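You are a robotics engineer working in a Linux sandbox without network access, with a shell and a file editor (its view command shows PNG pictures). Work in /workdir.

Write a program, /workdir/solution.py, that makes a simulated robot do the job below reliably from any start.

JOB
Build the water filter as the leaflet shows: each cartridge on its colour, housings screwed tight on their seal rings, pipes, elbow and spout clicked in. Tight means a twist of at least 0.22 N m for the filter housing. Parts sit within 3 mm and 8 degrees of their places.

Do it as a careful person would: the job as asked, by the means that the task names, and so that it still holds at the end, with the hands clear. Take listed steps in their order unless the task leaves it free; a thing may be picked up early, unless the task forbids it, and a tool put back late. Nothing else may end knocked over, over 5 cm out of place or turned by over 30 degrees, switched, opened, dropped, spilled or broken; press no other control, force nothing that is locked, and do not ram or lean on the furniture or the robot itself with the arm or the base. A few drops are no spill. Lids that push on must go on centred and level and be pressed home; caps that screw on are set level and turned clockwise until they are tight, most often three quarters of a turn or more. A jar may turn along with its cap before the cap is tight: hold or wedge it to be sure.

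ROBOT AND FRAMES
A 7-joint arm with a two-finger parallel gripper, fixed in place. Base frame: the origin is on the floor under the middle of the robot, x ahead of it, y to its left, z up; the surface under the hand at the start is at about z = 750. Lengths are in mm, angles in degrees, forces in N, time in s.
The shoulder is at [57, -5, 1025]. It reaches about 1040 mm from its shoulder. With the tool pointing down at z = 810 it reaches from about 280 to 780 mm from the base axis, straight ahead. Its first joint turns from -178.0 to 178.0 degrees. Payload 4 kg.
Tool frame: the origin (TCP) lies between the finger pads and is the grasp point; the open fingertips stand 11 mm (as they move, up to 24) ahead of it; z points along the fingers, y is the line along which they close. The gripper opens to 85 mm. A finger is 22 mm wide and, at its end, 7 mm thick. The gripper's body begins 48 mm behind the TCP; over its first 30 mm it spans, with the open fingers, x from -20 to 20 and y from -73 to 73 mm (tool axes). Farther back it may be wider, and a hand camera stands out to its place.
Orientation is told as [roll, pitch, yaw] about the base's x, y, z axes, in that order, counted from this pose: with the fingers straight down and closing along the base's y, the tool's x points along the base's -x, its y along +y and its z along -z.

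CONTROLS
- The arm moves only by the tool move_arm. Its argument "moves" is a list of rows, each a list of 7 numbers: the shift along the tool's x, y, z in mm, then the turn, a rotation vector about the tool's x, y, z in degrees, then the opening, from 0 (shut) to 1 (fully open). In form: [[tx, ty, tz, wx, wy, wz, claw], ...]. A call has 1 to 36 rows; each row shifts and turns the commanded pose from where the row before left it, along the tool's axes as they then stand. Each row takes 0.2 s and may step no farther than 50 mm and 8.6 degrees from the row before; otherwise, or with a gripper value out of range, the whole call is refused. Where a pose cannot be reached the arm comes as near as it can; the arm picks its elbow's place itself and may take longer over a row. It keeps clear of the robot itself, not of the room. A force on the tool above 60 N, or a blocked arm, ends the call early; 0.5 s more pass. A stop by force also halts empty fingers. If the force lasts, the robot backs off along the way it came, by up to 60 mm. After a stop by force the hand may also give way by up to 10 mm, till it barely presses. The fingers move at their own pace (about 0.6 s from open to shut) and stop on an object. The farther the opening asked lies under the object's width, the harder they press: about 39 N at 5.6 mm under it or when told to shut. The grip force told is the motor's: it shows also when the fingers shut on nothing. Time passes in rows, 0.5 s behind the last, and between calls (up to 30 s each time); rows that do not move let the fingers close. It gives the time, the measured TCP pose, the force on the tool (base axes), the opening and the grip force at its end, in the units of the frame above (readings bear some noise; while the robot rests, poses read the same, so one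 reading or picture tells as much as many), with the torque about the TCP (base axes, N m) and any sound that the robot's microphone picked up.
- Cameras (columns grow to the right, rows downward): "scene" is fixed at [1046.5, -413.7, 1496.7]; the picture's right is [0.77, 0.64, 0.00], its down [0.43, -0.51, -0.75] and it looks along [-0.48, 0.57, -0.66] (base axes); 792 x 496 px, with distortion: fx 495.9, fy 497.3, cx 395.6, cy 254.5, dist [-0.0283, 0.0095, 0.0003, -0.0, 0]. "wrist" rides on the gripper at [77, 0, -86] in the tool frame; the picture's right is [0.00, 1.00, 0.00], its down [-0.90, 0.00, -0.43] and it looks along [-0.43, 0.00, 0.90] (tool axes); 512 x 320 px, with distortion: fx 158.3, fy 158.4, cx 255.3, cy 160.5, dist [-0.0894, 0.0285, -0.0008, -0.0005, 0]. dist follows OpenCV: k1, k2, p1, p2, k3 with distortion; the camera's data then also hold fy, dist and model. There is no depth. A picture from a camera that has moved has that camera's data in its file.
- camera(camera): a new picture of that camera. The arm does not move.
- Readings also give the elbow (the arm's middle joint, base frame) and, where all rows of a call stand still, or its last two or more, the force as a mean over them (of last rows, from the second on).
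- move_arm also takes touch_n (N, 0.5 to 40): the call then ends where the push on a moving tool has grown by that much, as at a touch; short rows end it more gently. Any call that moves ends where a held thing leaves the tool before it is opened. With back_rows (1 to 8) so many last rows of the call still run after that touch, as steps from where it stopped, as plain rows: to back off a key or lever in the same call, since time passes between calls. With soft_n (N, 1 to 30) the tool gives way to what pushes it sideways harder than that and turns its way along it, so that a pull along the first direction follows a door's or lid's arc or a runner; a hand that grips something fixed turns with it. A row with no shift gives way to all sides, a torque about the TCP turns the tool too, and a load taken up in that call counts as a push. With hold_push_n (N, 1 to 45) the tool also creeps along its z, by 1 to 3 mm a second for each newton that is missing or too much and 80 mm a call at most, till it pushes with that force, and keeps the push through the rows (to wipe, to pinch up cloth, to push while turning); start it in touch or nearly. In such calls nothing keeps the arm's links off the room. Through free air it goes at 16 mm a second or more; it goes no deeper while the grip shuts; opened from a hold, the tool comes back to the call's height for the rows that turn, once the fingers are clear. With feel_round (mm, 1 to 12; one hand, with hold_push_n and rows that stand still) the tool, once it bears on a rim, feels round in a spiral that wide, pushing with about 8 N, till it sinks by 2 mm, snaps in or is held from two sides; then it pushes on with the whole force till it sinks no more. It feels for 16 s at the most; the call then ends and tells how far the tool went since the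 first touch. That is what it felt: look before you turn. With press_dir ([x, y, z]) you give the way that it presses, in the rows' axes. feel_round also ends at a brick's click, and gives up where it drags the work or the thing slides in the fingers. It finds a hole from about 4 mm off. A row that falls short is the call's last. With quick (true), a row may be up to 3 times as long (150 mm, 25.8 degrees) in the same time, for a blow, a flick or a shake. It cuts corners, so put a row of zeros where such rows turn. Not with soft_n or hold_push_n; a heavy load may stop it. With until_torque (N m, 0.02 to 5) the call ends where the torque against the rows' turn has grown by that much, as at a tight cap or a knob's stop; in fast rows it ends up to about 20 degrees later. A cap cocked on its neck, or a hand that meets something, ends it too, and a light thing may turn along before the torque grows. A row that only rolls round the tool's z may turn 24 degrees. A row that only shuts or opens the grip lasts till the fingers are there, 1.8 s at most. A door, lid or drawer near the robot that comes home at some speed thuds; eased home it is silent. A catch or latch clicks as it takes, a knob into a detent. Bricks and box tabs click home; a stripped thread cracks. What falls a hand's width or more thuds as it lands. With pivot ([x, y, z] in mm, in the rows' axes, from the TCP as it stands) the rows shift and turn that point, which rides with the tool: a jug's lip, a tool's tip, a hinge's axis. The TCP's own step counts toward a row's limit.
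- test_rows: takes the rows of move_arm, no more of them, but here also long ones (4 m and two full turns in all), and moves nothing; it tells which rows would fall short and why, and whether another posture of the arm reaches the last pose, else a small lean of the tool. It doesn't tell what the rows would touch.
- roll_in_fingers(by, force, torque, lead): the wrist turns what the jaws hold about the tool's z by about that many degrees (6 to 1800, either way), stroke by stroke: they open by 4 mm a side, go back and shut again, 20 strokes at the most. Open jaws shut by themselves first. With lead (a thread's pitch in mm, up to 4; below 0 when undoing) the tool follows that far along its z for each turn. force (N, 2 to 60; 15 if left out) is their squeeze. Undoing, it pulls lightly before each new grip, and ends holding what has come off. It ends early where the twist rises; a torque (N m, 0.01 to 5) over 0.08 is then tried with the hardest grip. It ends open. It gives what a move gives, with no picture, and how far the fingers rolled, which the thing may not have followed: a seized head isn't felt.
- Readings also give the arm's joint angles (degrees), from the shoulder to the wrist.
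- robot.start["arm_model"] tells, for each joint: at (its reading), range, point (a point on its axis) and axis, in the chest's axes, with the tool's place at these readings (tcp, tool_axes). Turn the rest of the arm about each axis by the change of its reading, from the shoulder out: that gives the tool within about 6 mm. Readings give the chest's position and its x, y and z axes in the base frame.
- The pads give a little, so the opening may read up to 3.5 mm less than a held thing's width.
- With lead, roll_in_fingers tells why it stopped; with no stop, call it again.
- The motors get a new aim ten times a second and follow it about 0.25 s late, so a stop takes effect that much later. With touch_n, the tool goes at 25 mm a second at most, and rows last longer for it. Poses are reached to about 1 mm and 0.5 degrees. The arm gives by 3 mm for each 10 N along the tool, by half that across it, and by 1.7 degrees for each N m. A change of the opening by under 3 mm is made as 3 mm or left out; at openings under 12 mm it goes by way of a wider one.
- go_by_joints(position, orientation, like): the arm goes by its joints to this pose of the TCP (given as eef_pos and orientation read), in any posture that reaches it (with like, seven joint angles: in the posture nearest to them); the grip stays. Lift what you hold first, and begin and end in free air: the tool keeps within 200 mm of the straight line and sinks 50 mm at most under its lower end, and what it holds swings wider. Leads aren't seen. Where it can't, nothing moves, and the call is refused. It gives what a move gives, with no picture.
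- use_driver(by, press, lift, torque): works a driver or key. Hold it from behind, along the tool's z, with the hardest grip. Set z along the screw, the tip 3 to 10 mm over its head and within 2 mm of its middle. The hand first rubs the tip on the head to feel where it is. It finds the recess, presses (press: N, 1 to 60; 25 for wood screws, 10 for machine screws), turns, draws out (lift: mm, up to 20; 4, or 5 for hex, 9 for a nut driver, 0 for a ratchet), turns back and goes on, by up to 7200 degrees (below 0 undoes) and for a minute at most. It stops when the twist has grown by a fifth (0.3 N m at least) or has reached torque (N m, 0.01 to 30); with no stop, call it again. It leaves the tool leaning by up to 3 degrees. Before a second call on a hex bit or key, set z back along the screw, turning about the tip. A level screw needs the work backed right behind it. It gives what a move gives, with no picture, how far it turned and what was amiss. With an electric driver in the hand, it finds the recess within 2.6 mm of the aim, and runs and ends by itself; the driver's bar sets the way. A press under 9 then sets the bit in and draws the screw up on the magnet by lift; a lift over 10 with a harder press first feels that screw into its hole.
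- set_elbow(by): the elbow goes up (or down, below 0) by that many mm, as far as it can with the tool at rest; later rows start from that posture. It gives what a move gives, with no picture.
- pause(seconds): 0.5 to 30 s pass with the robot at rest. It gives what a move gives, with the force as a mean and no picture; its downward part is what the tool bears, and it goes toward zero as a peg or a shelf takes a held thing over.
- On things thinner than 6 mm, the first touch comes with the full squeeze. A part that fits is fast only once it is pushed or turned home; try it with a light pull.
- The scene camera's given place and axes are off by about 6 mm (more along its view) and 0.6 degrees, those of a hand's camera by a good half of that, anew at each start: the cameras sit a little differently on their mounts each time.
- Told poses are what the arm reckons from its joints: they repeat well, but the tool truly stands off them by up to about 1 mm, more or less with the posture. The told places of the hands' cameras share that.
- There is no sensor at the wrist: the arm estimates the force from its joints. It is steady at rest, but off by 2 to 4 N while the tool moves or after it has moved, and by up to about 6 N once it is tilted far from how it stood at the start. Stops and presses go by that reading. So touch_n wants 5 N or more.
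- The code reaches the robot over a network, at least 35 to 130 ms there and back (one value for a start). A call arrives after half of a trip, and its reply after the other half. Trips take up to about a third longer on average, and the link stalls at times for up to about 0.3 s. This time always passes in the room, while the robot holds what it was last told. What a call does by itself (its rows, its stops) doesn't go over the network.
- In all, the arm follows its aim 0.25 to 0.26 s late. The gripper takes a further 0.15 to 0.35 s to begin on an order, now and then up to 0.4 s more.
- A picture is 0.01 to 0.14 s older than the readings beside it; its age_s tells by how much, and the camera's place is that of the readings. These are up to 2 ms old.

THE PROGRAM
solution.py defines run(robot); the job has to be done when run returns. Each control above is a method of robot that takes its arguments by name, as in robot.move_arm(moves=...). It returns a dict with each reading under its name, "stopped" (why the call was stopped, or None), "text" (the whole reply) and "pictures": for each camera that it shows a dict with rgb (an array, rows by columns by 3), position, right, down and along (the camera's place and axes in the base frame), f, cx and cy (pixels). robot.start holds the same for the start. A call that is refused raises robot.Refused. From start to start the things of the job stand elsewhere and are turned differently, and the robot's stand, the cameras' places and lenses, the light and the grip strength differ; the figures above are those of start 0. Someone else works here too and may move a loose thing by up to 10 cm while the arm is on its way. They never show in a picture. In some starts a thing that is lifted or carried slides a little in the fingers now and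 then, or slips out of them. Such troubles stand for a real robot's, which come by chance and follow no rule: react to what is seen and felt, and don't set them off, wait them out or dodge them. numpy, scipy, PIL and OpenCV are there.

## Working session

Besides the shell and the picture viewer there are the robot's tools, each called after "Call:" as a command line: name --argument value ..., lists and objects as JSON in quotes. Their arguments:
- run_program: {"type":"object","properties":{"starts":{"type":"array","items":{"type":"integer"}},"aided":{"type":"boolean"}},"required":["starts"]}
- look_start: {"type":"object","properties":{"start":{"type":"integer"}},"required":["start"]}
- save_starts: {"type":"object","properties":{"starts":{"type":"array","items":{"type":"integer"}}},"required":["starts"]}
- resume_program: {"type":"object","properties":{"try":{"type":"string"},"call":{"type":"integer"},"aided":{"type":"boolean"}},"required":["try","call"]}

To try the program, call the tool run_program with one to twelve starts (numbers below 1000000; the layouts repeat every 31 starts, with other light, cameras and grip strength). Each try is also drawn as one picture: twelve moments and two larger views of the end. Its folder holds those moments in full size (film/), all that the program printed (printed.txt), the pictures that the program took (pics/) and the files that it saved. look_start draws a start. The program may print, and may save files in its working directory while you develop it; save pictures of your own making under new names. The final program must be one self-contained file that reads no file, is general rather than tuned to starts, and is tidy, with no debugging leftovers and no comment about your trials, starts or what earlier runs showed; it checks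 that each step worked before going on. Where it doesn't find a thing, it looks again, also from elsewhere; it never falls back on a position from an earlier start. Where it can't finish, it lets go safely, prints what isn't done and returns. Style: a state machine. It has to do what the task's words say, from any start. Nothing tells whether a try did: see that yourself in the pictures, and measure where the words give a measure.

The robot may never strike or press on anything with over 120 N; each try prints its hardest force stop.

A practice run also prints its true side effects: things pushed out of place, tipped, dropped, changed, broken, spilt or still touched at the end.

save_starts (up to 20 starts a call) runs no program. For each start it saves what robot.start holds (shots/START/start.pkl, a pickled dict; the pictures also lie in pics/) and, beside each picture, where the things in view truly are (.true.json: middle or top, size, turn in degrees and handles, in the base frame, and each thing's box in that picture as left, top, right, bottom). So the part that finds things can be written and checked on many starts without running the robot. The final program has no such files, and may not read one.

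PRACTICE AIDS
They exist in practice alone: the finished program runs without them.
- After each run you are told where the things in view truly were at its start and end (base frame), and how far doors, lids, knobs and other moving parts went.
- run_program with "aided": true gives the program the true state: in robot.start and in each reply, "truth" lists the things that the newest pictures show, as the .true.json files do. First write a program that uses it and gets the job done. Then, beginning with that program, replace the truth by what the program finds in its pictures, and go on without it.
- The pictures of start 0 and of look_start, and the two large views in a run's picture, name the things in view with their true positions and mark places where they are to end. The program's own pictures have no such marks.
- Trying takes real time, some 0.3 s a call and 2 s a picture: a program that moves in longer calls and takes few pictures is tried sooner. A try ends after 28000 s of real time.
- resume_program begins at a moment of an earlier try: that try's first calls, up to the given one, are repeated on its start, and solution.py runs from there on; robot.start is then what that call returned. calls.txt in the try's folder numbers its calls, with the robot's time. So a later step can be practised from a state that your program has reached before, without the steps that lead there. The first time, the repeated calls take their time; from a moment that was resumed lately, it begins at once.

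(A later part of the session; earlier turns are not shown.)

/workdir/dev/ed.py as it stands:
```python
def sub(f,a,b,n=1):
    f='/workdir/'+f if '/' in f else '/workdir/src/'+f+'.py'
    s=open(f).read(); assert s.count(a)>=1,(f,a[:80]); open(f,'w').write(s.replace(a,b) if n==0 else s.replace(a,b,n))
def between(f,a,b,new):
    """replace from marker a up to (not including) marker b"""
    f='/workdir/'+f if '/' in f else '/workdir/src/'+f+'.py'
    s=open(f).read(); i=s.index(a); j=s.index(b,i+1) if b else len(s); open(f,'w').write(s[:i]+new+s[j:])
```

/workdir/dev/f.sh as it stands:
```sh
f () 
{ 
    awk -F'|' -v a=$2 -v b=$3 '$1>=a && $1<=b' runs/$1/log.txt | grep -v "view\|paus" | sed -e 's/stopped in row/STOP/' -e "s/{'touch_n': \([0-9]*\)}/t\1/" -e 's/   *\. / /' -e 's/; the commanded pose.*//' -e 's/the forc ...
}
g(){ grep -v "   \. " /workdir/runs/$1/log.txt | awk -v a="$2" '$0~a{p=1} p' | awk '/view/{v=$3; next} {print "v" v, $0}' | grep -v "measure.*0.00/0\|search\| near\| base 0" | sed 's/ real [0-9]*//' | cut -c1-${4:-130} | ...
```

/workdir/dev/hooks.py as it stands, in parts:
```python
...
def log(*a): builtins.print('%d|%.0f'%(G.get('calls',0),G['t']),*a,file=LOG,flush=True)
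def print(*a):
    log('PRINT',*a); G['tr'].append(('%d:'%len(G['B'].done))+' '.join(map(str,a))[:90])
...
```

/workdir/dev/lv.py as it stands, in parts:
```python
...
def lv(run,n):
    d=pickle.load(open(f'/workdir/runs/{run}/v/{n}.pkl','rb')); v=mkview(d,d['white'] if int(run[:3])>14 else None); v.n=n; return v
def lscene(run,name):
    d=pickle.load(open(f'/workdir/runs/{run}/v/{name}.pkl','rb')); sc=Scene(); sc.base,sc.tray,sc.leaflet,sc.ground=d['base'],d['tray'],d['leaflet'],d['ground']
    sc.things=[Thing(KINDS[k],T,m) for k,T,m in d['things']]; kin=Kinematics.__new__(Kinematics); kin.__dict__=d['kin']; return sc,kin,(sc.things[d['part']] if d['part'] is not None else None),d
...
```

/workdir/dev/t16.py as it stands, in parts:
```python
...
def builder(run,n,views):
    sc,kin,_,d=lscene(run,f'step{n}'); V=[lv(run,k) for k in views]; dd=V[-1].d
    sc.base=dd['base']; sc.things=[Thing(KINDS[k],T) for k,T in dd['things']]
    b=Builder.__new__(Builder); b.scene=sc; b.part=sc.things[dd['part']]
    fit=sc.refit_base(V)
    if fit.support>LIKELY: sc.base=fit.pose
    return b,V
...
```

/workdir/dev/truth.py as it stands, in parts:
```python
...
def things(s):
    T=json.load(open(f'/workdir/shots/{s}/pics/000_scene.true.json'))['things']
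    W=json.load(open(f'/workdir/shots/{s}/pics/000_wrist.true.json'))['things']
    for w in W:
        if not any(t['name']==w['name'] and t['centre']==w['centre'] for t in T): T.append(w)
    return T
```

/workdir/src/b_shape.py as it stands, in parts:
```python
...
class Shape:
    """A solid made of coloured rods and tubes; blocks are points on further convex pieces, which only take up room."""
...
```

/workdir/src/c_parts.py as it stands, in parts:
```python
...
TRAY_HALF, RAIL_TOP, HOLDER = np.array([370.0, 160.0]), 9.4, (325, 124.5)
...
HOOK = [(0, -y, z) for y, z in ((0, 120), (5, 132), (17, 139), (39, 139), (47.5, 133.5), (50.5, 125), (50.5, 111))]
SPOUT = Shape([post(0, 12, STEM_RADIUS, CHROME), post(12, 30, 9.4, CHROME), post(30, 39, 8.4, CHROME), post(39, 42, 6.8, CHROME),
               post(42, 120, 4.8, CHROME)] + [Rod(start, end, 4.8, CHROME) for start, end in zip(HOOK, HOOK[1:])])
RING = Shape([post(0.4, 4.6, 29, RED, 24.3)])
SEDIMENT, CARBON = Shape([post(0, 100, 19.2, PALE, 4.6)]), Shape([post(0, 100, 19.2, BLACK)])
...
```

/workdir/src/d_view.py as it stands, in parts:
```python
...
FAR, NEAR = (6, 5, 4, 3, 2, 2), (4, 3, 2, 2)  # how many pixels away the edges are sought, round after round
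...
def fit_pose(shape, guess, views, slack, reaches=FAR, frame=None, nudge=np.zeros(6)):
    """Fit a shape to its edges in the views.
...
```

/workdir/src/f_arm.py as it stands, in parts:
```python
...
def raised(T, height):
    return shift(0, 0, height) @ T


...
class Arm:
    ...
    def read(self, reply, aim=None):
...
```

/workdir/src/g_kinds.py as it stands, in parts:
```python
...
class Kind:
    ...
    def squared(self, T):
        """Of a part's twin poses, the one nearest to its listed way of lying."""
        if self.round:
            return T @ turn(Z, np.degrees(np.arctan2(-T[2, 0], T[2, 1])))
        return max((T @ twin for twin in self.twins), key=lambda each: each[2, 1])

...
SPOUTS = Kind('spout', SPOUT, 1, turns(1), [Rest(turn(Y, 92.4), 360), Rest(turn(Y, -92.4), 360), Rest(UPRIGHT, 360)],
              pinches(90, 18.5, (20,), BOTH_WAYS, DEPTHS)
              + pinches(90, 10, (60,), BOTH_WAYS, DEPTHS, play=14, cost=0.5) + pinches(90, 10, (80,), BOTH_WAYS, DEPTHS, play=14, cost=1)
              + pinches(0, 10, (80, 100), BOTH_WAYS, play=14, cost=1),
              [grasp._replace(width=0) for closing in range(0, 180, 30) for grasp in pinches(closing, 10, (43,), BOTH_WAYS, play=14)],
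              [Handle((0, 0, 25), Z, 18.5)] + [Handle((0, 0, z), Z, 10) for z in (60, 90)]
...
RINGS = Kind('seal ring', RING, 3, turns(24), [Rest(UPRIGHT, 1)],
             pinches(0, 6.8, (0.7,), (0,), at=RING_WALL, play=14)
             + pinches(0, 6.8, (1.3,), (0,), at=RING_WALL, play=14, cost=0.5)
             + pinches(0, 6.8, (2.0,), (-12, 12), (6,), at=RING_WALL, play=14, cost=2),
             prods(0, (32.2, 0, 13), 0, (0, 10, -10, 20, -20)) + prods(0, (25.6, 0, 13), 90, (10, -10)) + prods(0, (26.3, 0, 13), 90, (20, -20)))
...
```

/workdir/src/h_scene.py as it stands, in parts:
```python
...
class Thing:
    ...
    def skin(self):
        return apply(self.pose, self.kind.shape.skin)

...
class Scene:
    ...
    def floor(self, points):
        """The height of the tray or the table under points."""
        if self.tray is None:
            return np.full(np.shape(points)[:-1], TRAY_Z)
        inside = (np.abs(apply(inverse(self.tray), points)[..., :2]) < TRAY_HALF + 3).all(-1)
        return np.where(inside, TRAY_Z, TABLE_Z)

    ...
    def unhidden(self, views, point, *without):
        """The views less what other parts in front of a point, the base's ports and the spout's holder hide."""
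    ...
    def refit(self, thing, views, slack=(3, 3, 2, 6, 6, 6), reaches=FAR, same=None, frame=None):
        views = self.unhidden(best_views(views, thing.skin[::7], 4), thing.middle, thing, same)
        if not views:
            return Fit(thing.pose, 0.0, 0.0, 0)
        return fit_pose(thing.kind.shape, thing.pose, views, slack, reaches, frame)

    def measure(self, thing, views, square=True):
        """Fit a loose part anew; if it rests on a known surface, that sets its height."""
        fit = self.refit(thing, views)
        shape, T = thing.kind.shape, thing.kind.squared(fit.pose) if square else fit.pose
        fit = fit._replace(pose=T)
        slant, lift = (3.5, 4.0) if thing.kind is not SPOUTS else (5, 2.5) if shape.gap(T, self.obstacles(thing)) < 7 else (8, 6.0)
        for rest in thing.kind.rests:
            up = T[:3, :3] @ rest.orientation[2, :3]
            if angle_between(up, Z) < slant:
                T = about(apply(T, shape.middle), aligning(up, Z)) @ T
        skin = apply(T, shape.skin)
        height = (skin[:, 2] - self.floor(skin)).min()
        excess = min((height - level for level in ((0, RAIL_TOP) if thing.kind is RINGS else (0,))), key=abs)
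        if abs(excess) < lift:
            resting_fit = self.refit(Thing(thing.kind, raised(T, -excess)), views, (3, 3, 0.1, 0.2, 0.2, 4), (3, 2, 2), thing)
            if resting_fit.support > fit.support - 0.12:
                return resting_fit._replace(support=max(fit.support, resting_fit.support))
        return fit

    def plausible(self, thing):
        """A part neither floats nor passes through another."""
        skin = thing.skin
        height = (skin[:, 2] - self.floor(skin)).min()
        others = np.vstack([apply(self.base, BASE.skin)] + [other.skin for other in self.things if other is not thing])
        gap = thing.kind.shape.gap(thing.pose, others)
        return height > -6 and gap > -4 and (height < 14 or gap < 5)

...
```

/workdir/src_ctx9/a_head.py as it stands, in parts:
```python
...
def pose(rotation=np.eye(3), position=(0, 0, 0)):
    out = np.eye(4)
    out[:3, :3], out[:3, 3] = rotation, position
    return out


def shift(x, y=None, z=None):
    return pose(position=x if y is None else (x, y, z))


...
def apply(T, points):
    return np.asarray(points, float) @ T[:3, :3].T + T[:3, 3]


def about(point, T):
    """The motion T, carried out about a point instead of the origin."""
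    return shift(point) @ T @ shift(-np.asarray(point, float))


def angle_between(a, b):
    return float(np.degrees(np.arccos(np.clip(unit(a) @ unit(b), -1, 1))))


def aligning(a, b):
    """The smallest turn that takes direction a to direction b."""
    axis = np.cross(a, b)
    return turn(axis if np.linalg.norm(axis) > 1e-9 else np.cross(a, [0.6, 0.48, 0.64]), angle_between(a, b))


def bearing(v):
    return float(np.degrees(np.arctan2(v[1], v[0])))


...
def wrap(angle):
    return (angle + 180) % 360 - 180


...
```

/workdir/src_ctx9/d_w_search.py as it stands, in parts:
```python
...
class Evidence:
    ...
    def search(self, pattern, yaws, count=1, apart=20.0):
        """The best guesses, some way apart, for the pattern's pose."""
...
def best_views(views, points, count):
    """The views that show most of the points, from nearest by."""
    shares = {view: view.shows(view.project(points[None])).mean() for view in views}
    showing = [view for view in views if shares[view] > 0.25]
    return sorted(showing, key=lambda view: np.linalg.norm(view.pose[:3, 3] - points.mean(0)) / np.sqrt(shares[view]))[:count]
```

View /workdir/dev/z.png

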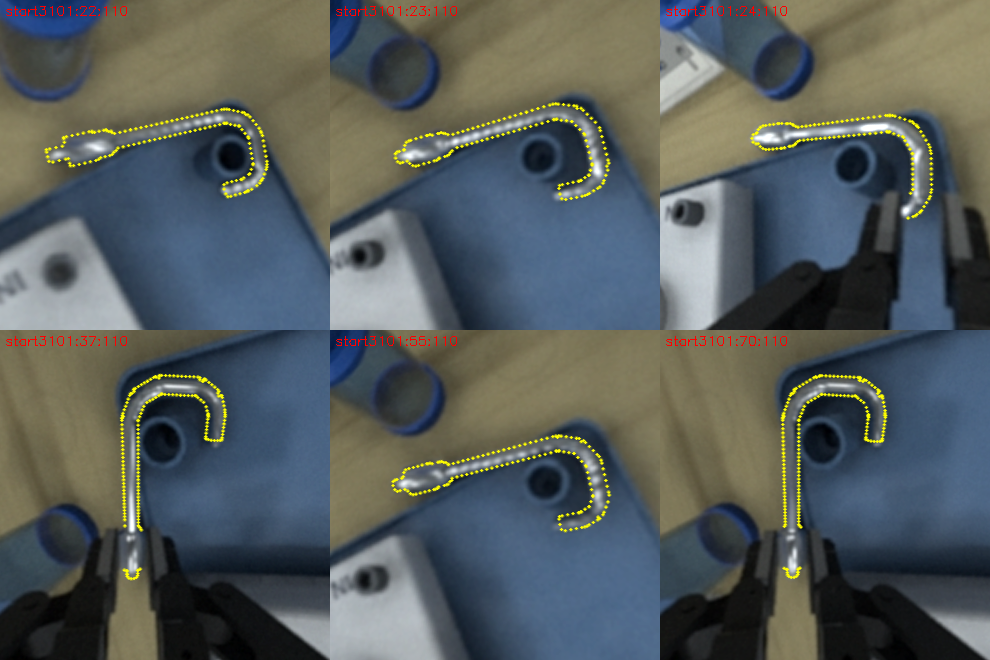

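```bash
cd /workdir; sed -n 1,101p src/d_w_search.py | grep -n "def best_views" -A14; cat > dev/t18.py <<'E'
# spout: fits at LOCATE (with and without the sweep's views) against the truth
exec(open('/workdir/dev/t16.py').read().split("if __name__=='__main__':\n    for run")[0])
E=[]
for f in sorted(glob.glob('/workdir/runs/02[0-9]*/log.txt')):
    run=f.split('/')[3]; s=int(run.split('start')[1])%31
    L=[l for l in open(f).read().split('\n') if '   . ' not in l]
    i=next((k for k,l in enumerate(L) if re.search(r'LOCATE \d+ spout',l)),None)
    if i is None or s==5: continue
    n=int(L[i].split()[2]); vs=[int(l.split()[-1]) for l in L[i:i+12] if ' view ' in l][:2]
    try: b,V=builder(run,n,vs)
    except Exception as e: continue
    if b.part.kind is not SPOUTS: continue
    tr=[t for t in things(s) if 'spout' in t['name']][0]; sc=b.scene
    S=[lv(run,k) for k in range(7,17)]; d=lscene(run,'step0')[3]
    for v in S: v.pose=v.told@d['correction']
    free=sc.refit(b.part,V); W=V+best_views(S,b.part.skin[::7],4)
    al=fit_pose(SPOUT,free.pose,sc.unhidden(W,b.part.middle,b.part),(3,3,2,6,6,6),FAR)
    e=lambda T:np.r_[(apply(T,SPOUT.middle)-tr['centre']),angle_between(T[:3,2],Z)-tr['tilt']].round(1)
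    ax=abs(wrap(2*(bearing(free.pose[:3,2])-bearing(b.part.middle)))/2)
    E.append(np.r_[e(free.pose),e(al.pose)])
    print(run[:3],'L%d'%s,'axis %.0f'%ax,'free',e(free.pose),'all',e(al.pose),'%.2f %.2f'%(free.support,al.support),'roll %.2f %.2f'%(free.pose[2,1],al.pose[2,1]))
E=np.array(E); print(E.mean(0).round(2),E.std(0).round(2))
E
python3 dev/t18.py
```

```text
95:def best_views(views, points, count):
96-    """The views that show most of the points, from nearest by."""
97-    shares = {view: view.shows(view.project(points[None])).mean() for view in views}
98-    showing = [view for view in views if shares[view] > 0.25]
99-    return sorted(showing, key=lambda view: np.linalg.norm(view.pose[:3, 3] - points.mean(0)) / np.sqrt(shares[view]))[:count]
100-
101-
021 L3 axis 15 free [ 2.2 -2.5  2.6 -0.2] all [ 2.6 -2.8  2.9  0.2] 0.81 0.82 roll 0.04 -0.01
022 L0 axis 7 free [ 1.8  1.6  0.5 -1.1] all [ 2.   1.3  1.2 -1.9] 0.78 0.76 roll 0.21 0.18
022 L14 axis 8 free [ 1.1  2.7 -0.5 -1.3] all [ 1.2  2.4  0.3 -1.1] 0.57 0.58 roll 0.21 0.21
022 L24 axis 37 free [ 1.9  0.7  1.3 -1.7] all [ 2.6  1.3  0.5 -2.2] 0.73 0.72 roll -0.34 -0.33
023 L1 axis 77 free [-0.6  1.3 -0.4 -0.9] all [-0.4  1.1  0.5 -0.1] 0.81 0.67 roll 0.26 0.25
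023 L3 axis 15 free [ 3.  -0.4  1.7 -0.2] all [ 3.  -0.5  2.1 -0.1] 0.76 0.62 roll 0.04 0.02
023 L8 axis 19 free [ 0.9 -0.7  2.5  1.7] all [ 1.8 -0.6  2.2  1.1] 0.67 0.58 roll 0.02 0.01
023 L9 axis 3 free [-0.  -0.7  1.5  3.3] all [-0.4 -0.7  1.6  2. ] 0.70 0.61 roll 0.24 0.26
023 L16 axis 73 free [-0.1 -2.4  3.3  1.7] all [-0.2 -2.6  4.7  0.8] 0.71 0.65 roll -0.11 -0.06
023 L17 axis 28 free [ 1.7  0.8 -0.5  0. ] all [2.  1.3 0.5 0.1] 0.73 0.74 roll 0.17 0.13
023 L21 axis 17 free [-2.6 -0.8  1.5  1.2] all [-2.2 -1.1  2.2  2.1] 0.68 0.61 roll 0.24 0.24
023 L26 axis 36 free [1.5 0.3 0.5 0.9] all [1.7 0.4 2.5 0.9] 0.70 0.69 roll -0.51 -0.53
024 L2 axis 78 free [ 0.1 -2.2  0.9 -2.3] all [ 0.6 -1.3  3.3  0.6] 0.67 0.67 roll -0.32 -0.32
024 L3 axis 15 free [ 0.9 -1.   2.3 -0.2] all [ 1.4 -1.   2.6 -0.2] 0.73 0.62 roll -0.00 -0.00
024 L4 axis 63 free [-1.5  1.8  1.2 -1.3] all [-1.5  2.   1.3 -1. ] 0.77 0.73 roll 0.06 0.07
024 L7 axis 40 free [-0.1  1.6 -0.4 -0.5] all [ 0.2  1.8  0.2 -0.2] 0.81 0.77 roll 0.04 0.02
024 L10 axis 20 free [-2.   0.1  0.6  1.5] all [-1.7  0.2  1.   1.7] 0.62 0.62 roll 0.02 0.03
024 L11 axis 27 free [-2.1 -1.1  2.4  1.1] all [-2.2 -1.3  1.8  0. ] 0.73 0.66 roll -0.03 0.02
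024 L12 axis 50 free [ 0.8  1.3  0.4 -0.1] all [ 1.3  1.8  0.6 -0.1] 0.65 0.68 roll 0.21 0.18
024 L13 axis 82 free [ 0.4  3.  -0.4 -2.4] all [ 0.5  2.8  0.7 -0. ] 0.78 0.62 roll 0.31 0.29
025 L1 axis 77 free [-1.5  0.5  0.5 -0.7] all [-1.3  0.1  1.  -0.2] 0.72 0.74 roll 0.21 0.21
025 L2 axis 78 free [-0.3 -1.9  1.   0.4] all [ 0.2 -1.8  2.   0.5] 0.72 0.70 roll -0.33 -0.31
025 L3 axis 15 free [ 1.3 -0.4  2.5  0.4] all [ 1.5 -0.4  2.8  0.9] 0.72 0.74 roll 0.00 -0.01
025 L4 axis 62 free [-2.3  1.3  2.  -1. ] all [-2.3  1.4  1.8 -0.9] 0.72 0.76 roll 0.07 0.06
025 L22 axis 59 free [ 1.2 -0.1  1.2 -1.1] all [ 1.6 -0.1 -0.5 -3. ] 0.58 0.57 roll 0.15 0.14
025 L16 axis 73 free [-0.1 -1.4  3.3  1.3] all [-0.3 -1.8  3.4  0.4] 0.73 0.68 roll -0.02 -0.04
[ 0.22  0.05  1.21 -0.06  0.45  0.07  1.66  0.01] [1.48 1.49 1.14 1.34 1.57 1.52 1.18 1.18]
```

```bash
cd /workdir; cat > dev/t19.py <<'E'
# compact traces of the spout's SEAT state
import glob,re,sys
import numpy as np
for f in sorted(sum([glob.glob(f'/workdir/runs/{p}*/log.txt') for p in sys.argv[2:]],[])):
    L=open(f).read().split('\n'); on=False; out=[]; plan=''
    for l in L:
        m=re.search(r'\d ([A-Z_]{4,}) (\d+) (.*) real',l)
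        if ' plan ' in l: plan=l.split('plan')[1][:70]
        if m:
            if on and out: print(f.split('/')[3],plan,'->',m.group(1)); print('  ',' '.join(out))
            on=m.group(1)=='SEAT' and sys.argv[1] in m.group(3); out=[]; F0=None; continue
        if on:
            k=re.search(r'\. (\w+) (\d+) .*p \[(.*?)\] F \[(.*?)\]',l)
            if k:
                p=np.array(k.group(3).split(),float); F=np.array(k.group(4).split(),float)
                if k.group(1)=='paus': F0=F; z0=p[2] if not out or len(out)<3 else z0; out.append('|') if out[-1:]!=['|'] else 0; continue
                if F0 is not None and (F[2]-F0[2]>2.5 or 'snap' in l): out.append(('R' if int(k.group(2))>12 else '')+'%.1f:%.0f'%(p[2]%100,F[2]-F0[2])+('*' if 'snap' in l else ''))
E
python3 dev/t19.py spout 022 023 024 025 | cut -c1-330
```

```text
022_start124  spout seat yaw 45 cost 6.4 w10 gc1.1 lean 40>45 r 918>701 -> CHECK
   | 78.5:5 78.4:10 R77.5:8 77.2:11 R75.6:8 75.4:12 75.6:6 75.7:4 | 72.9:3 72.1:5 69.5:6 68.5:9 67.9:12 66.9:16 62.6:14* 63.1:6
022_start129  spout seat yaw 0 cost 1.3 w10 gc1.0 lean 15>14 r 763>577 -> CHECK
   | 26.1:6 26.0:10 R26.0:7 26.0:12 R25.9:11 26.0:4 | 32.3:3 | 22.5:5 20.1:5 19.5:8 18.5:12 17.6:15 14.3:13* 14.4:5
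022_start138  spout seat yaw 30 cost 7.5 w10 gc1.6 lean 28>59 r 841>662 -> CHECK
   | 95.4:3 95.2:7 95.1:11 R94.2:12 R93.4:10 93.6:4 93.7:3 | 89.6:5 87.2:6 86.6:10 85.2:13 84.4:14 79.4:12* 79.5:6
022_start148  spout seat yaw 75 cost 7.3 w18 gc1.1 lean 47>44 r 708>716 -> CHECK
   | 36.0:4 35.9:6 32.7:8 30.0:6 29.3:8 28.4:11 27.7:14 23.7:12* 23.9:7 24.0:3
023_start125  spout seat yaw -135 cost 7.7 w18 gc1.1 lean 32>59 r 758>754 -> CHECK
   | 29.7:6 27.6:6 26.6:8 25.8:11 25.2:14 20.8:13* 21.0:7 21.1:3
023_start132  spout seat yaw 90 cost 6.8 w18 gc0.6 lean 44>45 r 650>707 -> CHECK
   | 34.3:3 32.0:3 31.4:6 30.4:9 29.7:12 25.7:12* 25.9:6
023_start133  spout seat yaw 74 cost 7.4 w18 gc1.1 lean 47>44 r 569>693 -> CHECK
   | 35.1:5 34.2:6 32.1:8 31.6:10 31.2:13 29.8:16 27.5:16 23.9:16 24.1:8 24.2:4
023_start140  spout seat yaw 75 cost 7.3 w18 gc1.1 lean 47>45 r 716>702 -> CHECK
   | 38.0:4 37.9:8 37.7:11 R37.1:10 R36.9:9 37.1:4 37.1:3 | 37.0:7 36.9:9 R36.1:9 35.8:12 R34.8:10 34.9:5 | 36.9:4 36.8:6 36.7:10 R36.3:12 29.1:5 27.3:8 27.2:10 27.0:14 26.9:17 20.2:15 20.5:8
023_start140  spout seat yaw -45 cost 7.6 w10 gc0.5 lean 52>59 r 765>718 -> RECOVER
   | 86.4:3 86.1:6 86.1:9 R85.9:9 85.8:13 R85.5:12 85.6:7 85.5:3 85.6:3 | 85.6:3 85.6:7 85.4:10 R85.2:9 85.1:13 R84.6:13 84.9:5 84.9:3 | 85.3:3 85.3:6 85.2:10 R85.1:8 85.0:12 R84.5:13 84.6:6 84.6:3 | 84.7:4 84.6:8 84.7:11 R84.4:11 R84.3:9 84.1:4 | 84.4:4 84.3:8 84.5:12 R84.2:11 R83.7:12 83.7:5 83.8:3 | 83.4:3 83.3:7 83.3:11 R83.
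023_start140  spout seat yaw -45 cost 7.5 w10 gc0.5 lean 52>59 r 763>718 -> CHECK
   | 86.2:3 86.2:7 86.1:11 R85.9:11 R85.7:9 85.7:5 85.8:3 | 83.2:3 81.8:4 79.7:5 78.7:8 78.1:11 77.3:14 73.6:12* 73.8:6 73.8:3
023_start141  spout seat yaw 29 cost 8.0 w10 gc1.6 lean 40>45 r 896>691 -> CHECK
   | 96.4:3 95.3:5 92.8:6 91.9:10 91.2:12 87.0:11* 87.0:3
023_start145  spout seat yaw 90 cost 7.4 w18 gc1.1 lean 47>44 r 706>657 -> CHECK
   | 39.6:4 | 30.6:4 30.1:8 29.6:10 29.2:15 28.7:19 28.2:22 27.8:27 28.3:11 28.5:3
023_start150  spout seat yaw 90 cost 6.9 w18 gc0.6 lean 48>44 r 744>550 -> CHECK
   | 38.1:5 36.8:7 34.6:9 R34.2:6 33.9:11 32.7:14 28.9:12* 29.2:5
024_start157  spout seat yaw 30 cost 7.5 w10 gc1.6 lean 33>60 r 655>576 -> CHECK
   | 73.9:8 73.7:13 R72.9:10 R72.2:8 72.1:14 72.4:3 | 72.3:3 72.1:10 R71.6:6 71.5:12 R70.6:12 | 71.5:9 R70.6:7 70.7:14 R69.7:10 69.6:16 69.0:19 67.0:21 66.5:28
024_start157  spout seat yaw 0 cost 4.2 w10 gc0.5 lean 64>44 r 632>602 -> CHECK
   | 79.6:5 76.6:4 76.3:7 75.2:10 71.0:10* 71.0:4
024_start158  spout seat yaw 75 cost 6.6 w18 gc0.6 lean 32>59 r 887>693 -> CHECK
   | 33.6:6 31.2:6 30.3:9 29.5:14 28.7:15 25.3:11* 25.4:7 25.5:3
024_start159  spout seat yaw 29 cost 7.2 w10 gc1.6 lean 42>45 r 623>666 -> CHECK
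   | 97.9:6 97.7:10 R96.6:10 R95.9:7 95.7:11 96.0:4 | 96.2:3 96.0:8 95.9:12 R94.9:11 94.3:14 92.1:16 88.7:16 85.9:16 82.3:15 82.6:5
024_start159  spout seat yaw 74 cost 7.2 w18 gc1.1 lean 32>60 r 723>661 -> CHECK
   | 28.8:5 26.6:5 25.8:8 25.2:12 24.3:15 23.4:18 19.7:17* 20.0:8 20.1:3
024_start162  spout seat yaw 89 cost 6.8 w18 gc0.6 lean 28>59 r 708>657 -> CHECK
   | 35.2:4 34.4:5 31.8:6 30.9:10 30.1:13 25.8:12* 26.0:5 26.1:3
024_start165  spout seat yaw 74 cost 7.4 w18 gc1.1 lean 47>44 r 554>619 -> CHECK
   | 35.8:4 35.7:7 35.6:12 R31.4:6 30.2:8 30.0:11 29.8:16 28.9:20 26.5:20 24.0:20 24.4:8 24.5:3
024_start166  spout seat yaw 119 cost 7.6 w18 gc0.6 lean 34>59 r 580>620 -> CHECK
   | 32.6:4 29.8:4 28.9:8 27.9:11 27.0:15 23.4:13* 23.7:5
024_start167  spout seat yaw 89 cost 7.1 w18 gc0.6 lean 29>59 r 899>618 -> CHECK
   | 35.1:4 33.9:6 31.3:7 30.7:10 30.3:14 29.7:18 29.4:20 23.8:17* 24.2:7
024_start168  spout seat yaw 30 cost 7.8 w10 gc2.1 lean 43>44 r 553>598 -> CHECK
   | 91.5:5 89.1:6 88.2:10 86.8:14 83.0:12*
025_start3102  spout seat yaw 74 cost 7.9 w18 gc1.1 lean 47>44 r 667>574 -> CHECK
   | 38.0:3 37.9:8 37.7:12 R37.7:12 R37.6:12 37.9:3 | 36.2:4 34.2:5 31.6:7 30.6:10 29.6:15 25.3:11* 25.6:5
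025_start3103  spout seat yaw 105 cost 8.3 w18 gc1.1 lean 33>59 r 890>700 -> CHECK
   | 31.2:4 30.6:8 29.9:10 R29.5:8 29.4:12 R29.0:12 28.8:16 28.6:19 28.3:22 12.1:12
025_start3104  spout seat yaw 105 cost 7.9 w18 gc1.1 lean 28>59 r 594>666 -> CHECK
   | 32.5:6 32.2:9 31.8:13 R30.3:11 R28.4:8 28.2:12 18.6:7
025_start3104  spout seat yaw -74 cost 7.3 w18 gc1.1 lean 32>59 r 713>666 -> CHECK
   | 31.5:3 30.4:5 28.0:6 27.0:9 26.6:12 25.8:16 21.9:14* 22.1:6
025_start3122  spout seat yaw 74 cost 7.4 w18 gc1.1 lean 47>44 r 554>724 -> CHECK
   | 34.5:3 33.7:5 30.6:7 29.8:9 29.4:12 28.6:16 24.5:14* 24.7:7
025_start3136  spout seat yaw 0 cost 10.4 w10 gc1.0 lean 18>14 r 764>579 -> CHECK
   | 27.2:6 27.2:10 R27.2:10 R27.1:11 27.0:4 | 27.1:8 27.0:11 R27.0:11 R27.0:10 27.0:5 | 24.3:4 23.1:6 20.9:7 19.9:10 19.3:13 18.5:16 15.0:15* 15.2:7
025_start3147  spout seat yaw 74 cost 7.5 w18 gc1.1 lean 47>44 r 711>704 -> CHECK
   | 36.2:4 34.7:5 33.0:6 30.3:8 29.9:11 29.0:13 25.0:13* 25.2:7 25.3:3
```

```bash
cd /workdir; . dev/f.sh; f 025_start3101 94 101; f 025_start3101 145 149; f 025_start3101 285 292; echo; g 023_start125 "LOCATE 12 spout" 60 140 | grep "plan\|PRINT\|measure spout"; ls runs/025_start3101 runs/025_start3101/film
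```

```text
95  measure spout 0.76/424 moved [-0.1 0.5 0.1] at [853.8 238.5 761.8] up [-0.99, 0.13, 0.1]
95  near 0.73/143 [-0.3 0.5 0.1]
96 move 3 t15 p [872.5 160.3 799.6] F [-2.5 -2.2 -1.3] Mz -0.08 w 14.5   
97 move 3 t9 p [878.3 167.1 791.1] F [-1.4 -3.3 2.7] Mz 0.12 w 14.5   
98 move 1  p [878.1 168.2 789.6] F [-0.9 -1.9 3.1] Mz 0.09 w 0.0   
99 move 2  p [878.1 168.0 789.5] F [-0.1 -0.5 3.1] Mz 0.08 w 0.0 STOP 1: the held thing left the tool
100 move 1  p [877.7 168.4 790.1] F [-1.6 -1.1 1.9] Mz 0.23 w 14.8   
100 PRINT PICK: the fingers closed to 0 mm, not on the spout
100 RECOVER 0 spout real 559
101 move 3  p [867.4 155.8 809.3] F [0.7 -1.0 -0.1] Mz 0.08 w 14.8   
101 SURVEY 0 spout real 562
146  measure spout 0.65/476 moved [-0.3 0.8 -0.5] at [850.0 241.1 762.6] up [-0.97, 0.22, 0.08]
146  near 0.48/181 [-0.0 0.0 0.4]
147 move 2 t15 p [851.0 258.0 795.0] F [-1.7 -4.1 1.7] Mz 0.24 w 14.8   
148 move 3 t9 p [856.8 259.9 791.1] F [-2.2 0.1 1.8] Mz 0.05 w 14.8 STOP 3: touch
148 PRINT PICK: a move ended early: STOP 3: touch
148 RECOVER 0 spout real 743
149 move 3  p [846.2 256.4 812.4] F [-1.2 -2.4 0.6] Mz 0.33 w 14.8   
149 SURVEY 0 spout real 746
286  measure spout 0.68/676 moved [0.1 0.2 -0.4] at [850.4 241.1 761.7] up [-0.99, 0.13, 0.04]
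286  near 0.67/186 [-0.3 -0.1 0.6]
287 move 3 t15 p [853.2 256.9 796.1] F [-3.1 -0.8 2.6] Mz -0.01 w 15.2   
288 move 3 t9 p [857.5 259.1 790.2] F [-5.8 -3.3 8.2] Mz -0.05 w 15.5   
289 move 1  p [857.7 259.4 786.4] F [-3.6 -2.8 6.6] Mz 0.35 w 0.0   
290 move 2  p [857.7 259.4 786.4] F [-1.6 -3.0 5.2] Mz 0.31 w 0.0   
291 move 1  p [858.2 260.1 790.0] F [-0.5 -1.6 3.4] Mz 0.09 w 14.8   
291 PRINT PICK: the fingers closed to 0 mm, not on the spout
291 RECOVER 0 spout real 1191
292 move 4  p [849.3 255.9 811.3] F [-0.8 -1.9 1.4] Mz 0.25 w 14.8   
292 SURVEY 0 spout real 1192

v138 873|1234  measure spout 0.81/295 moved [-0.1 0.5 -1.3] at [854.7 239.1 761.6] up [-0.96, 0.25, 0.12]
v138 873|1234  plan spout park cost 20.1 w10 gc5.9 lean 29>29 r 891>670
v139 879|1252  measure spout 0.78/462 moved [-0.2 -0.1 0.2] at [854.5 239.0 761.7] up [-0.96, 0.24, 0.11]
v139 880|1253 PRINT PICK: a move ended early: stopped in row 1: the force on the tool passed its limit at 60 N (the readings are from after 
v151 920|1300  measure spout 0.78/295 moved [-0.7 0.4 -0.6] at [854.7 238.8 761.6] up [-0.97, 0.23, 0.11]
v151 920|1300  plan spout park cost 20.6 w10 gc5.9 lean 28>28 r 892>645
v152 926|1322  measure spout 0.70/440 moved [-0.9 0.8 3.1] at [853.8 239.6 764.7] up [-0.97, 0.21, 0.09]
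v152 928|1324 PRINT PICK: a move ended early: stopped in row 3: the force on the tool changed by as much as was asked; the commanded pose no
v164 969|1376  measure spout 0.81/294 moved [-0.3 0.1 -1.1] at [854.7 239.1 761.2] up [-0.97, 0.22, 0.12]
v164 969|1376  plan spout park cost 22.6 w14 gc7.0 lean 52>52 r 906>647
v165 975|1396  measure spout 0.79/430 moved [-0.1 -0.0 0.3] at [854.6 239.1 761.5] up [-0.98, 0.2, 0.09]
v165 977|1398 PRINT PICK: a move ended early: stopped in row 2: the force on the tool changed by as much as was asked; the commanded pose no
v177 1017|1443  measure spout 0.81/298 moved [-0.0 0.6 -2.7] at [854.6 239.5 761.6] up [-0.96, 0.26, 0.12]
v177 1017|1443  plan spout park cost 23.0 w10 gc5.9 lean 59>59 r 885>643
v178 1023|1467  measure spout 0.79/462 moved [0.4 -0.5 0.5] at [855.0 239.0 762.1] up [-0.98, 0.2, 0.07]
v182 1053|1515  measure spout 0.70/322 moved [1.8 -0.4 0.1] at [201.3 684.8 757.4] up [-1.0, 0.0, -0.04]
v182 1053|1515  plan spout seat yaw -135 cost 7.7 w18 gc1.1 lean 32>59 r 758>754
v183 1059|1534  measure spout 0.67/483 moved [-0.2 -0.3 -0.0] at [201.1 684.5 757.4] up [-1.0, 0.0, -0.04]
runs/025_start3101:
calls.txt
film
film.png
log.txt
pics
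printed.txt
solution.py
v

runs/025_start3101/film:
00_0s.png
01_18s.png
02_58s.png
03_95s.png
04_139s.png
05_214s.png
06_273s.png
07_409s.png
08_518s.png
09_670s.png
10_936s.png
11_1012s.png
```

```bash
cd /workdir; grep -h "PRINT" runs/02[1-5]*/log.txt | sed 's/^[0-9|]* PRINT //' | cut -c1-75 | sort | uniq -c | sort -rn; . dev/f.sh; g 025_start3103 "CHECK 0 spout" 40 140 | grep "plan\|PRINT\|measure spout"; sed -n 1,60p dev/t8.py
```

```text
     18 The water filter is built.
     11 PLAN: the spout cannot be taken
      8 FIND_KIT: a move ended early: out of reach
      7 RECOVER: a move ended early: out of reach
      6 PICK: a move ended early: stopped in row 3: the force on the tool changed b
      6 CHECK: the spout is not in its seat
      5 CARRY: the part sits too badly in the fingers
      4 Not done: spout
      4 CARRY: the seal ring slipped out of the fingers
      3 SURVEY: no spout is found
      3 SEAT: the carbon cartridge does not go into its seat
      3 PICK: the fingers closed to 0 mm, not on the spout
      3 CARRY: the elbow slipped out of the fingers
      2 PICK: a move ended early: stopped in row 4: the force on the tool changed b
      2 CARRY: the pipe slipped out of the fingers
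      1 SKIP seal ring
      1 SEAT: the spout does not go into its seat
      1 SCREW: a move ended early: out of reach
      1 RECOVER: the spout slipped out of the fingers
      1 PLAN: the spout has been tried too often
      1 PICK: the spout slipped out of the fingers
      1 PICK: the housing slipped out of the fingers
      1 PICK: the carbon cartridge slipped out of the fingers
      1 PICK: a move ended early: stopped in row 2: the force on the tool changed b
      1 PICK: a move ended early: stopped in row 1: the force on the tool passed it
      1 Not done: everything
      1 GIVE_UP: a move ended early: out of reach
      1 FIND_KIT: the base is not found
      1 CHECK: the seal ring is not in its seat
      1 CARRY: the spout slipped out of the fingers
      1 CARRY: the housing slipped out of the fingers
v29 134|244 PRINT CHECK: the spout is not in its seat
v61 233|397  measure spout 0.71/286 moved [-0.7 0.6 0.9] at [784.5 196.8 782.6] up [-0.83, 0.49, -0.26]
v61 233|397  plan NONE
v61 233|397 PRINT PLAN: the spout cannot be taken
v73 272|469  measure spout 0.64/285 moved [0.3 -0.4 -0.1] at [784.5 197.2 783.3] up [-0.83, 0.48, -0.28]
v73 272|469  plan NONE
v73 272|469 PRINT PLAN: the spout cannot be taken
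v85 311|540  measure spout 0.62/277 moved [-0.2 -0.2 1.3] at [784.2 197.5 784.2] up [-0.84, 0.46, -0.3]
v85 311|540  plan NONE
v85 311|540 PRINT PLAN: the spout cannot be taken
# offline: can a part that was dropped at a random place be taken?  t8.py seed n [kinds]
exec(open('/workdir/dev/lv.py').read().split("if __name__")[0])
rng=np.random.default_rng(int(sys.argv[1])); N=int(sys.argv[2]); ks=[int(k) for k in sys.argv[3:]] or range(13)
ALL=lambda order:[(PIPES,a,PLUGGED) for a in PIPE_SEATS]+[(ELBOWS,INLET,PLUGGED)]+[(RINGS,a,SLIPPED_ON) for a in NECKS]+[(k,a,LOWERED_IN) for k,a in zip(order,NECKS)]+[(HOUSINGS,a,SCREWED_ON) for a in NECKS]+[(SPOUTS,OUTLET,PLUGGED)]
bad=[]
for it in range(N):
    run=rng.choice(['017_start109','017_start115','017_start119','015_start37','015_start53','016_start39','016_start32']); k=rng.choice(ks)
    sc,kin,_,d=lscene(run,'step0'); steps=ALL(CARTRIDGES)
    for kind,at,S in steps[:k]:
        th=sc.loose(kind)[0]; th.mounted=True; th.pose=sc.base@shift(*at,S.home)
    kind,at,S=steps[k]; th=sc.loose(kind)[rng.integers(len(sc.loose(kind)))]; goal=Place(sc.base@shift(*at,S.release),S.rise,True); a=th.middle.copy(); room=Room(sc,kin,th)
    for _ in range(200):
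        p=a+(goal.pose[:3,3]-a)*rng.uniform()+rng.normal(0,70 if kind.round and kind is not RINGS else 35,3); rest=kind.rests[-1] if kind.round else kind.rests[1] if kind is PIPES else kind.rests[rng.integers(2)]
        deck=sc.over_base(p,-15); fl=TRAY_Z+DECK if deck else float(sc.floor(p))
        th.pose=shift(*p[:2],0)@resting(kind.shape,turn(Z,rng.uniform(0,360))@rest.orientation,fl+0.3)
        if kind.shape.gap(th.pose,room.points)>0 and (th.skin[:,2]-sc.floor(th.skin)).min()>0 and apply(inverse(sc.tray),p)[1]>-190 and apply(inverse(sc.leaflet),p)[1]<-10: break
    P=Planner(sc,kin); t0=time.time(); o=''; T0=th.pose; where=apply(inverse(sc.base),th.middle)[:2].round().tolist(); r=np.hypot(*p[:2])
    snap=[(t.pose,t.mounted) for t in sc.things]
    for n in range(6):
        tr=P.plan(th,goal)
        if tr is NO_TRANSFER: o+='NONE'; break
        o+='%s%s ' %(tr.thing.kind.name[:2],'!' if tr.place.seat else '')
        if tr.place.seat: break
        tr.thing.pose=tr.thing.kind.lying(tr.place.pose,sc.floor(apply(tr.place.pose,tr.thing.kind.shape.middle)))
    if '!' not in o or n>2: print(run[4:],k,kind.name[:7],where,'deck'*int(deck),'r%d yaw%d'%(r,wrap(bearing(T0[:3,2])-bearing(sc.base[:3,0]))),o,'t%.0f'%(time.time()-t0),flush=True)
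    if '!' not in o: bad.append((run,k,snap,sc.things.index(th)))
print('failed',len(bad),'of',N); pickle.dump(bad,open('/tmp/bad%s.pkl'%sys.argv[1],'wb'))
```

```bash
cd /workdir; cp -r src src_ctx10; cat > /tmp/e.py <<'E'
exec(open('/workdir/dev/ed.py').read())
sub('c_parts.py',"RING = Shape(","SPOUT_FEET = np.array([(0, 0, 13, 10), (*HOOK[1], 4.8), (*HOOK[-2], 4.8)])  # the balls that it lies on: middles and radii\nRING = Shape(")
between('h_scene.py',"    def measure(self","    def plausible(",'''    def settled(self, T):
        """The lying spout with those of its feet set on the floor that are near to it.

        Its underside mirrors the ground, so it seems to lie higher than it does.
        """
        feet = apply(T, SPOUT_FEET[:, :3])
        heights = feet[:, 2] - SPOUT_FEET[:, 3] - self.floor(feet)
        lowered = feet - np.outer(np.where(heights < 4.5, heights, 1.2), Z)
        rotation = Rotation.align_vectors(lowered - lowered.mean(0), feet - feet.mean(0))[0]
        return pose(rotation.as_matrix(), lowered.mean(0)) @ shift(-feet.mean(0)) @ T

    def measure(self, thing, views, square=True):
        """Fit a loose part anew; if it rests on a known surface, that sets its height."""
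        fit = self.refit(thing, views)
        shape, T = thing.kind.shape, thing.kind.squared(fit.pose) if square else fit.pose
        if thing.kind is SPOUTS and T[2, 2] < 0.7:
            return fit._replace(pose=self.settled(T))
        fit = fit._replace(pose=T)
        for rest in thing.kind.rests:
            up = T[:3, :3] @ rest.orientation[2, :3]
            if angle_between(up, Z) < 3.5:
                T = about(apply(T, shape.middle), aligning(up, Z)) @ T
        skin = apply(T, shape.skin)
        height = (skin[:, 2] - self.floor(skin)).min()
        excess = min((height - level for level in ((0, RAIL_TOP) if thing.kind is RINGS else (0,))), key=abs)
        if abs(excess) < 4:
            resting_fit = self.refit(Thing(thing.kind, raised(T, -excess)), views, (3, 3, 0.1, 0.2, 0.2, 4), (3, 2, 2), thing)
            if resting_fit.support > fit.support - 0.12:
                return resting_fit._replace(support=max(fit.support, resting_fit.support))
        return fit

''')
E
python3 /tmp/e.py; cat > dev/t18.py <<'E'
# spout: fits at LOCATE against the truth
exec(open('/workdir/dev/t16.py').read().split("if __name__=='__main__':\n    for run")[0])
E=[]
for f in sorted(glob.glob('/workdir/runs/02[0-9]*/log.txt')):
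    run=f.split('/')[3]; s=int(run.split('start')[1])%31
    L=[l for l in open(f).read().split('\n') if '   . ' not in l]
    i=next((k for k,l in enumerate(L) if re.search(r'LOCATE \d+ spout',l)),None)
    if i is None or s==5: continue
    n=int(L[i].split()[2]); vs=[int(l.split()[-1]) for l in L[i:i+12] if ' view ' in l][:2]
    try: b,V=builder(run,n,vs)
    except Exception as e: continue
    if b.part.kind is not SPOUTS: continue
    tr=[t for t in things(s) if 'spout' in t['name']][0]; sc=b.scene
    free=sc.refit(b.part,V); al=sc.measure(b.part,V)
    e=lambda T:np.r_[(apply(T,SPOUT.middle)-tr['centre'])[2],angle_between(T[:3,2],Z)-tr['tilt']].round(1)
    feet=apply(free.pose,SPOUT_FEET[:,:3]); h=feet[:,2]-SPOUT_FEET[:,3]-sc.floor(feet)
    E.append(np.r_[e(free.pose),e(al.pose)])
    print(run[:3],'L%d'%s,'free',e(free.pose),'set',e(al.pose),'feet',h.round(1),tr['tilt'],'xy',(pose(free.pose[:3,:3].T)[:3,:3]@(apply(free.pose,SPOUT.middle)-tr['centre'])).round(1))
E=np.array(E); print(E.mean(0).round(2),E.std(0).round(2))
E
python3 dev/t18.py
```

```text
Traceback (most recent call last):
  File "/tmp/e.py", line 2, in <module>
    sub('c_parts.py',"RING = Shape(","SPOUT_FEET = np.array([(0, 0, 13, 10), (*HOOK[1], 4.8), (*HOOK[-2], 4.8)])  # the balls that it lies on: middles and radii\nRING = Shape(")
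    ~~~^^^^^^^^^^^^^^^^^^^^^^^^^^^^^^^^^^^^^^^^^^^^^^^^^^^^^^^^^^^^^^^^^^^^^^^^^^^^^^^^^^^^^^^^^^^^^^^^^^^^^^^^^^^^^^^^^^^^^^^^^^^^^^^^^^^^^^^^^^^^^^^^^^^^^^^^^^^^^^^^^^^^^^^^^^
  File "<string>", line 3, in sub
FileNotFoundError: [Errno 2] No such file or directory: '/workdir/src/c_parts.py.py'
Traceback (most recent call last):
  File "/workdir/dev/t18.py", line 16, in <module>
    feet=apply(free.pose,SPOUT_FEET[:,:3]); h=feet[:,2]-SPOUT_FEET[:,3]-sc.floor(feet)
                         ^^^^^^^^^^
NameError: name 'SPOUT_FEET' is not defined
```

```bash
cd /workdir; cat dev/ed.py; sed -i "s/c_parts.py/c_parts/; s/h_scene.py/h_scene/" /tmp/e.py; python3 /tmp/e.py; python3 dev/t18.py
```

```text
def sub(f,a,b,n=1):
    f='/workdir/'+f if '/' in f else '/workdir/src/'+f+'.py'
    s=open(f).read(); assert s.count(a)>=1,(f,a[:80]); open(f,'w').write(s.replace(a,b) if n==0 else s.replace(a,b,n))
def between(f,a,b,new):
    """replace from marker a up to (not including) marker b"""
    f='/workdir/'+f if '/' in f else '/workdir/src/'+f+'.py'
    s=open(f).read(); i=s.index(a); j=s.index(b,i+1) if b else len(s); open(f,'w').write(s[:i]+new+s[j:])
021 L3 free [ 2.6 -0.2] set [0.7 1.2] feet [4.8 3.9 2.3] 93 xy [-2.4  2.  -2.9]
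022 L0 free [ 0.5 -1.1] set [-0.6 -0.7] feet [ 0.3 12.   1.9] 85 xy [-1.  -1.6 -1.6]
022 L14 free [-0.5 -1.3] set [-3.6 -2.8] feet [ 4.2 12.3  2.3] 87 xy [-0.1 -2.2 -2. ]
022 L24 free [ 1.3 -1.7] set [-0.1 -0.7] feet [ 1.2  3.3 13.9] 94 xy [-1.3  0.2 -1.9]
023 L1 free [-0.4 -0.9] set [-2.4 -1.2] feet [ 1.7 15.   2.5] 84 xy [ 0.2  0.  -1.5]
023 L3 free [ 1.7 -0.2] set [-1.  -0.5] feet [3.9 3.  1.4] 93 xy [-1.6 -0.2 -3.1]
023 L8 free [2.5 1.7] set [-0.1  0.4] feet [ 4.1 14.7  8.6] 88 xy [-2.5  0.5 -1. ]
023 L9 free [1.5 3.3] set [1.1 3.4] feet [ 7.7  9.8 -0.7] 90 xy [-1.6 -0.3 -0.1]
023 L16 free [3.3 1.7] set [ 0.8 -0.3] feet [ 4.  -0.   5.3] 93 xy [-3.  -0.7 -2.6]
023 L17 free [-0.5  0. ] set [-1.6  0.7] feet [-0.4 11.3  2.7] 84 xy [ 0.4  0.  -1.9]
023 L21 free [1.5 1.2] set [0.7 1.2] feet [ 6.7 11.1  0.3] 91 xy [-1.7 -0.8 -2.5]
023 L26 free [0.5 0.9] set [-1.6 -0.2] feet [ 3.1  0.6 19.5] 94 xy [-0.7  0.5 -1.3]
024 L2 free [ 0.9 -2.3] set [0.7 0.3] feet [-1.4  3.9 23.6] 93 xy [-1.   0.4 -2.1]
024 L3 free [ 2.3 -0.2] set [-1.  -0.5] feet [3.3 2.8 3.3] 93 xy [-2.2  0.7 -1.2]
024 L4 free [ 1.2 -1.3] set [-0.1 -1.4] feet [ 1.5 11.2 13.2] 89 xy [-1.3 -0.5 -2.2]
024 L7 free [-0.4 -0.5] set [-1.6 -0.5] feet [1.2 9.3 7.4] 89 xy [ 0.3 -1.3 -1. ]
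024 L10 free [0.6 1.5] set [-0.4  1.1] feet [12.   0.4  0.9] 99 xy [-0.2  0.9 -1.8]
024 L11 free [2.4 1.1] set [-0.1  1.4] feet [5.2 2.  4.1] 93 xy [-2.3 -0.  -2.5]
024 L12 free [ 0.4 -0.1] set [-1.1 -0.1] feet [ 6.4 16.9  2. ] 87 xy [-0.5  0.1 -1.5]
024 L13 free [-0.4 -2.4] set [-0.5 -1.1] feet [-1.6 16.2  1.7] 88 xy [ 0.3  0.2 -3. ]
025 L1 free [ 0.5 -0.7] set [-2.4 -1. ] feet [ 1.8 14.7  4.4] 84 xy [-0.9 -1.  -1.1]
025 L2 free [1.  0.4] set [-0.2  0.3] feet [ 1.2  1.  21.4] 93 xy [-1.2  0.7 -1.7]
025 L3 free [2.5 0.4] set [-1.  -0.5] feet [4.3 2.5 2.8] 93 xy [-2.4  0.  -1.4]
025 L4 free [ 2. -1.] set [ 0.  -1.7] feet [ 2.7 11.7 13.5] 89 xy [-2.1 -1.3 -2.1]
025 L22 free [ 1.2 -1.1] set [-0.  -1.1] feet [ 5.8 12.5 10.6] 90 xy [-1.3 -0.6 -0.8]
025 L16 free [3.3 1.3] set [1.  1.5] feet [5.5 1.8 3.4] 93 xy [-3.1 -0.3 -1.6]
[ 1.21 -0.06 -0.55 -0.11] [1.14 1.34 1.14 1.24]
```

```bash
cd /workdir; cat > /tmp/e.py <<'E'
exec(open('/workdir/dev/ed.py').read())
sub('h_scene','''        """The lying spout with those of its feet set on the floor that are near to it.

        Its underside mirrors the ground, so it seems to lie higher than it does.
        """''','''        """The pose of the lying spout, lowered: its underside mirrors the ground, so it seems to lie higher than it does."""''')
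sub('h_scene',"np.outer(np.where(heights < 4.5, heights, 1.2), Z)","np.outer(np.min([heights, 0.7 * heights, 0.23 * SPOUT_FEET[:, 3]], axis=0), Z)")
E
python3 /tmp/e.py; python3 dev/t18.py | tail -1; cat > dev/t20.py <<'E'
# spout seating: heights of contacts against the planned goal (first offset only)
import glob,re,sys
import numpy as np
for f in sorted(sum([glob.glob(f'/workdir/runs/{p}*/log.txt') for p in sys.argv[2:]],[])):
    L=open(f).read().split('\n'); on=False; R=[]
    for l in L:
        m=re.search(r'\d ([A-Z_]{4,}) (\d+) (.*) real',l)
        if m:
            if on and R:
                # hover = last pause before the first loaded row
                i=next((k for k,r in enumerate(R) if r[0]=='move' and r[1]==3 and k and R[k-1][0]=='paus'),None)
                if i:
                    z0=R[i-1][2]-15.2; F0=R[i-1][3]; out=[]
                    for r in R[i:]:
                        if r[0]=='paus' or r[1]>12: break
                        if r[3]-F0>2.5 or r[4]: out.append('%.1f:%.0f%s'%(r[2]-z0,r[3]-F0,'*'*r[4]))
                    print(f.split('/')[3][4:],' '.join(out))
            on=m.group(1)=='SEAT' and sys.argv[1] in m.group(3); R=[]; continue
        k=re.search(r'\. (\w+) (\d+) .*p \[(.*?)\] F \[(.*?)\]',l)
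        if on and k: R.append((k.group(1),int(k.group(2)),float(k.group(3).split()[2]),float(k.group(4).split()[2]),'snap' in l))
E
python3 dev/t20.py spout 022 023 024 025 | cut -c1-120;  python3 dev/t20.py elbow 024 | cut -c1-120
```

```text
[ 1.21 -0.06 -0.02 -0.29] [1.14 1.34 0.96 1.04]
start124 9.8:5 9.7:10
start129 9.4:6 9.3:10
start138 
start148 
start125 
start132 5.2:3 2.9:3 2.3:6 1.3:9 0.6:12 -3.4:12* -3.2:6
start133 6.1:5 5.2:6 3.1:8 2.6:10 2.2:13 0.8:16 -1.5:16 -5.1:16 -4.9:8 -4.8:4
start140 
start140 10.5:3 10.2:6 10.2:9
start140 9.9:3 9.9:7 9.8:11
start141 
start145 5.9:4 5.4:8 4.9:10 4.5:15 4.0:19 3.5:22 3.1:27 3.6:11 3.8:3
start150 10.3:5 9.0:7 6.8:9
start157 
start157 
start158 6.3:6 3.9:6 3.0:9 2.2:14 1.4:15 -2.0:11* -1.9:7 -1.8:3
start159 9.8:6 9.6:10
start159 6.1:5 3.9:5 3.1:8 2.5:12 1.6:15 0.7:18 -3.0:17* -2.7:8 -2.6:3
start162 7.4:4 6.6:5 4.0:6 3.1:10 2.3:13 -2.0:12* -1.8:5 -1.7:3
start165 8.3:4 8.2:7 8.1:12
start166 
start167 7.1:4 5.9:6 3.3:7 2.7:10 2.3:14 1.7:18 1.4:20 -4.2:17* -3.8:7
start168 
start3102 
start3103 8.3:4 7.7:8 7.0:10
start3104 
start3104 7.0:3 5.9:5 3.5:6 2.5:9 2.1:12 1.3:16 -2.6:14* -2.4:6
start3122 
start3136 
start3147 9.5:4 8.0:5 6.3:6 3.6:8 3.2:11 2.3:13 -1.7:13* -1.5:7 -1.4:3
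start157 
start158 7.9:5 5.6:5 4.4:10 3.7:13 -0.7:10* -0.6:5
start159 
start162 11.0:3 9.7:6 7.4:6 6.4:10 5.7:13 1.4:11* 1.4:5
start165 
start166 
start167 8.6:4 6.0:4 5.3:8 4.6:11 3.7:14 -0.1:12* -0.1:4
start168 10.9:3 9.7:6 7.3:6 6.5:10 5.6:14 1.6:11* 1.8:5
```

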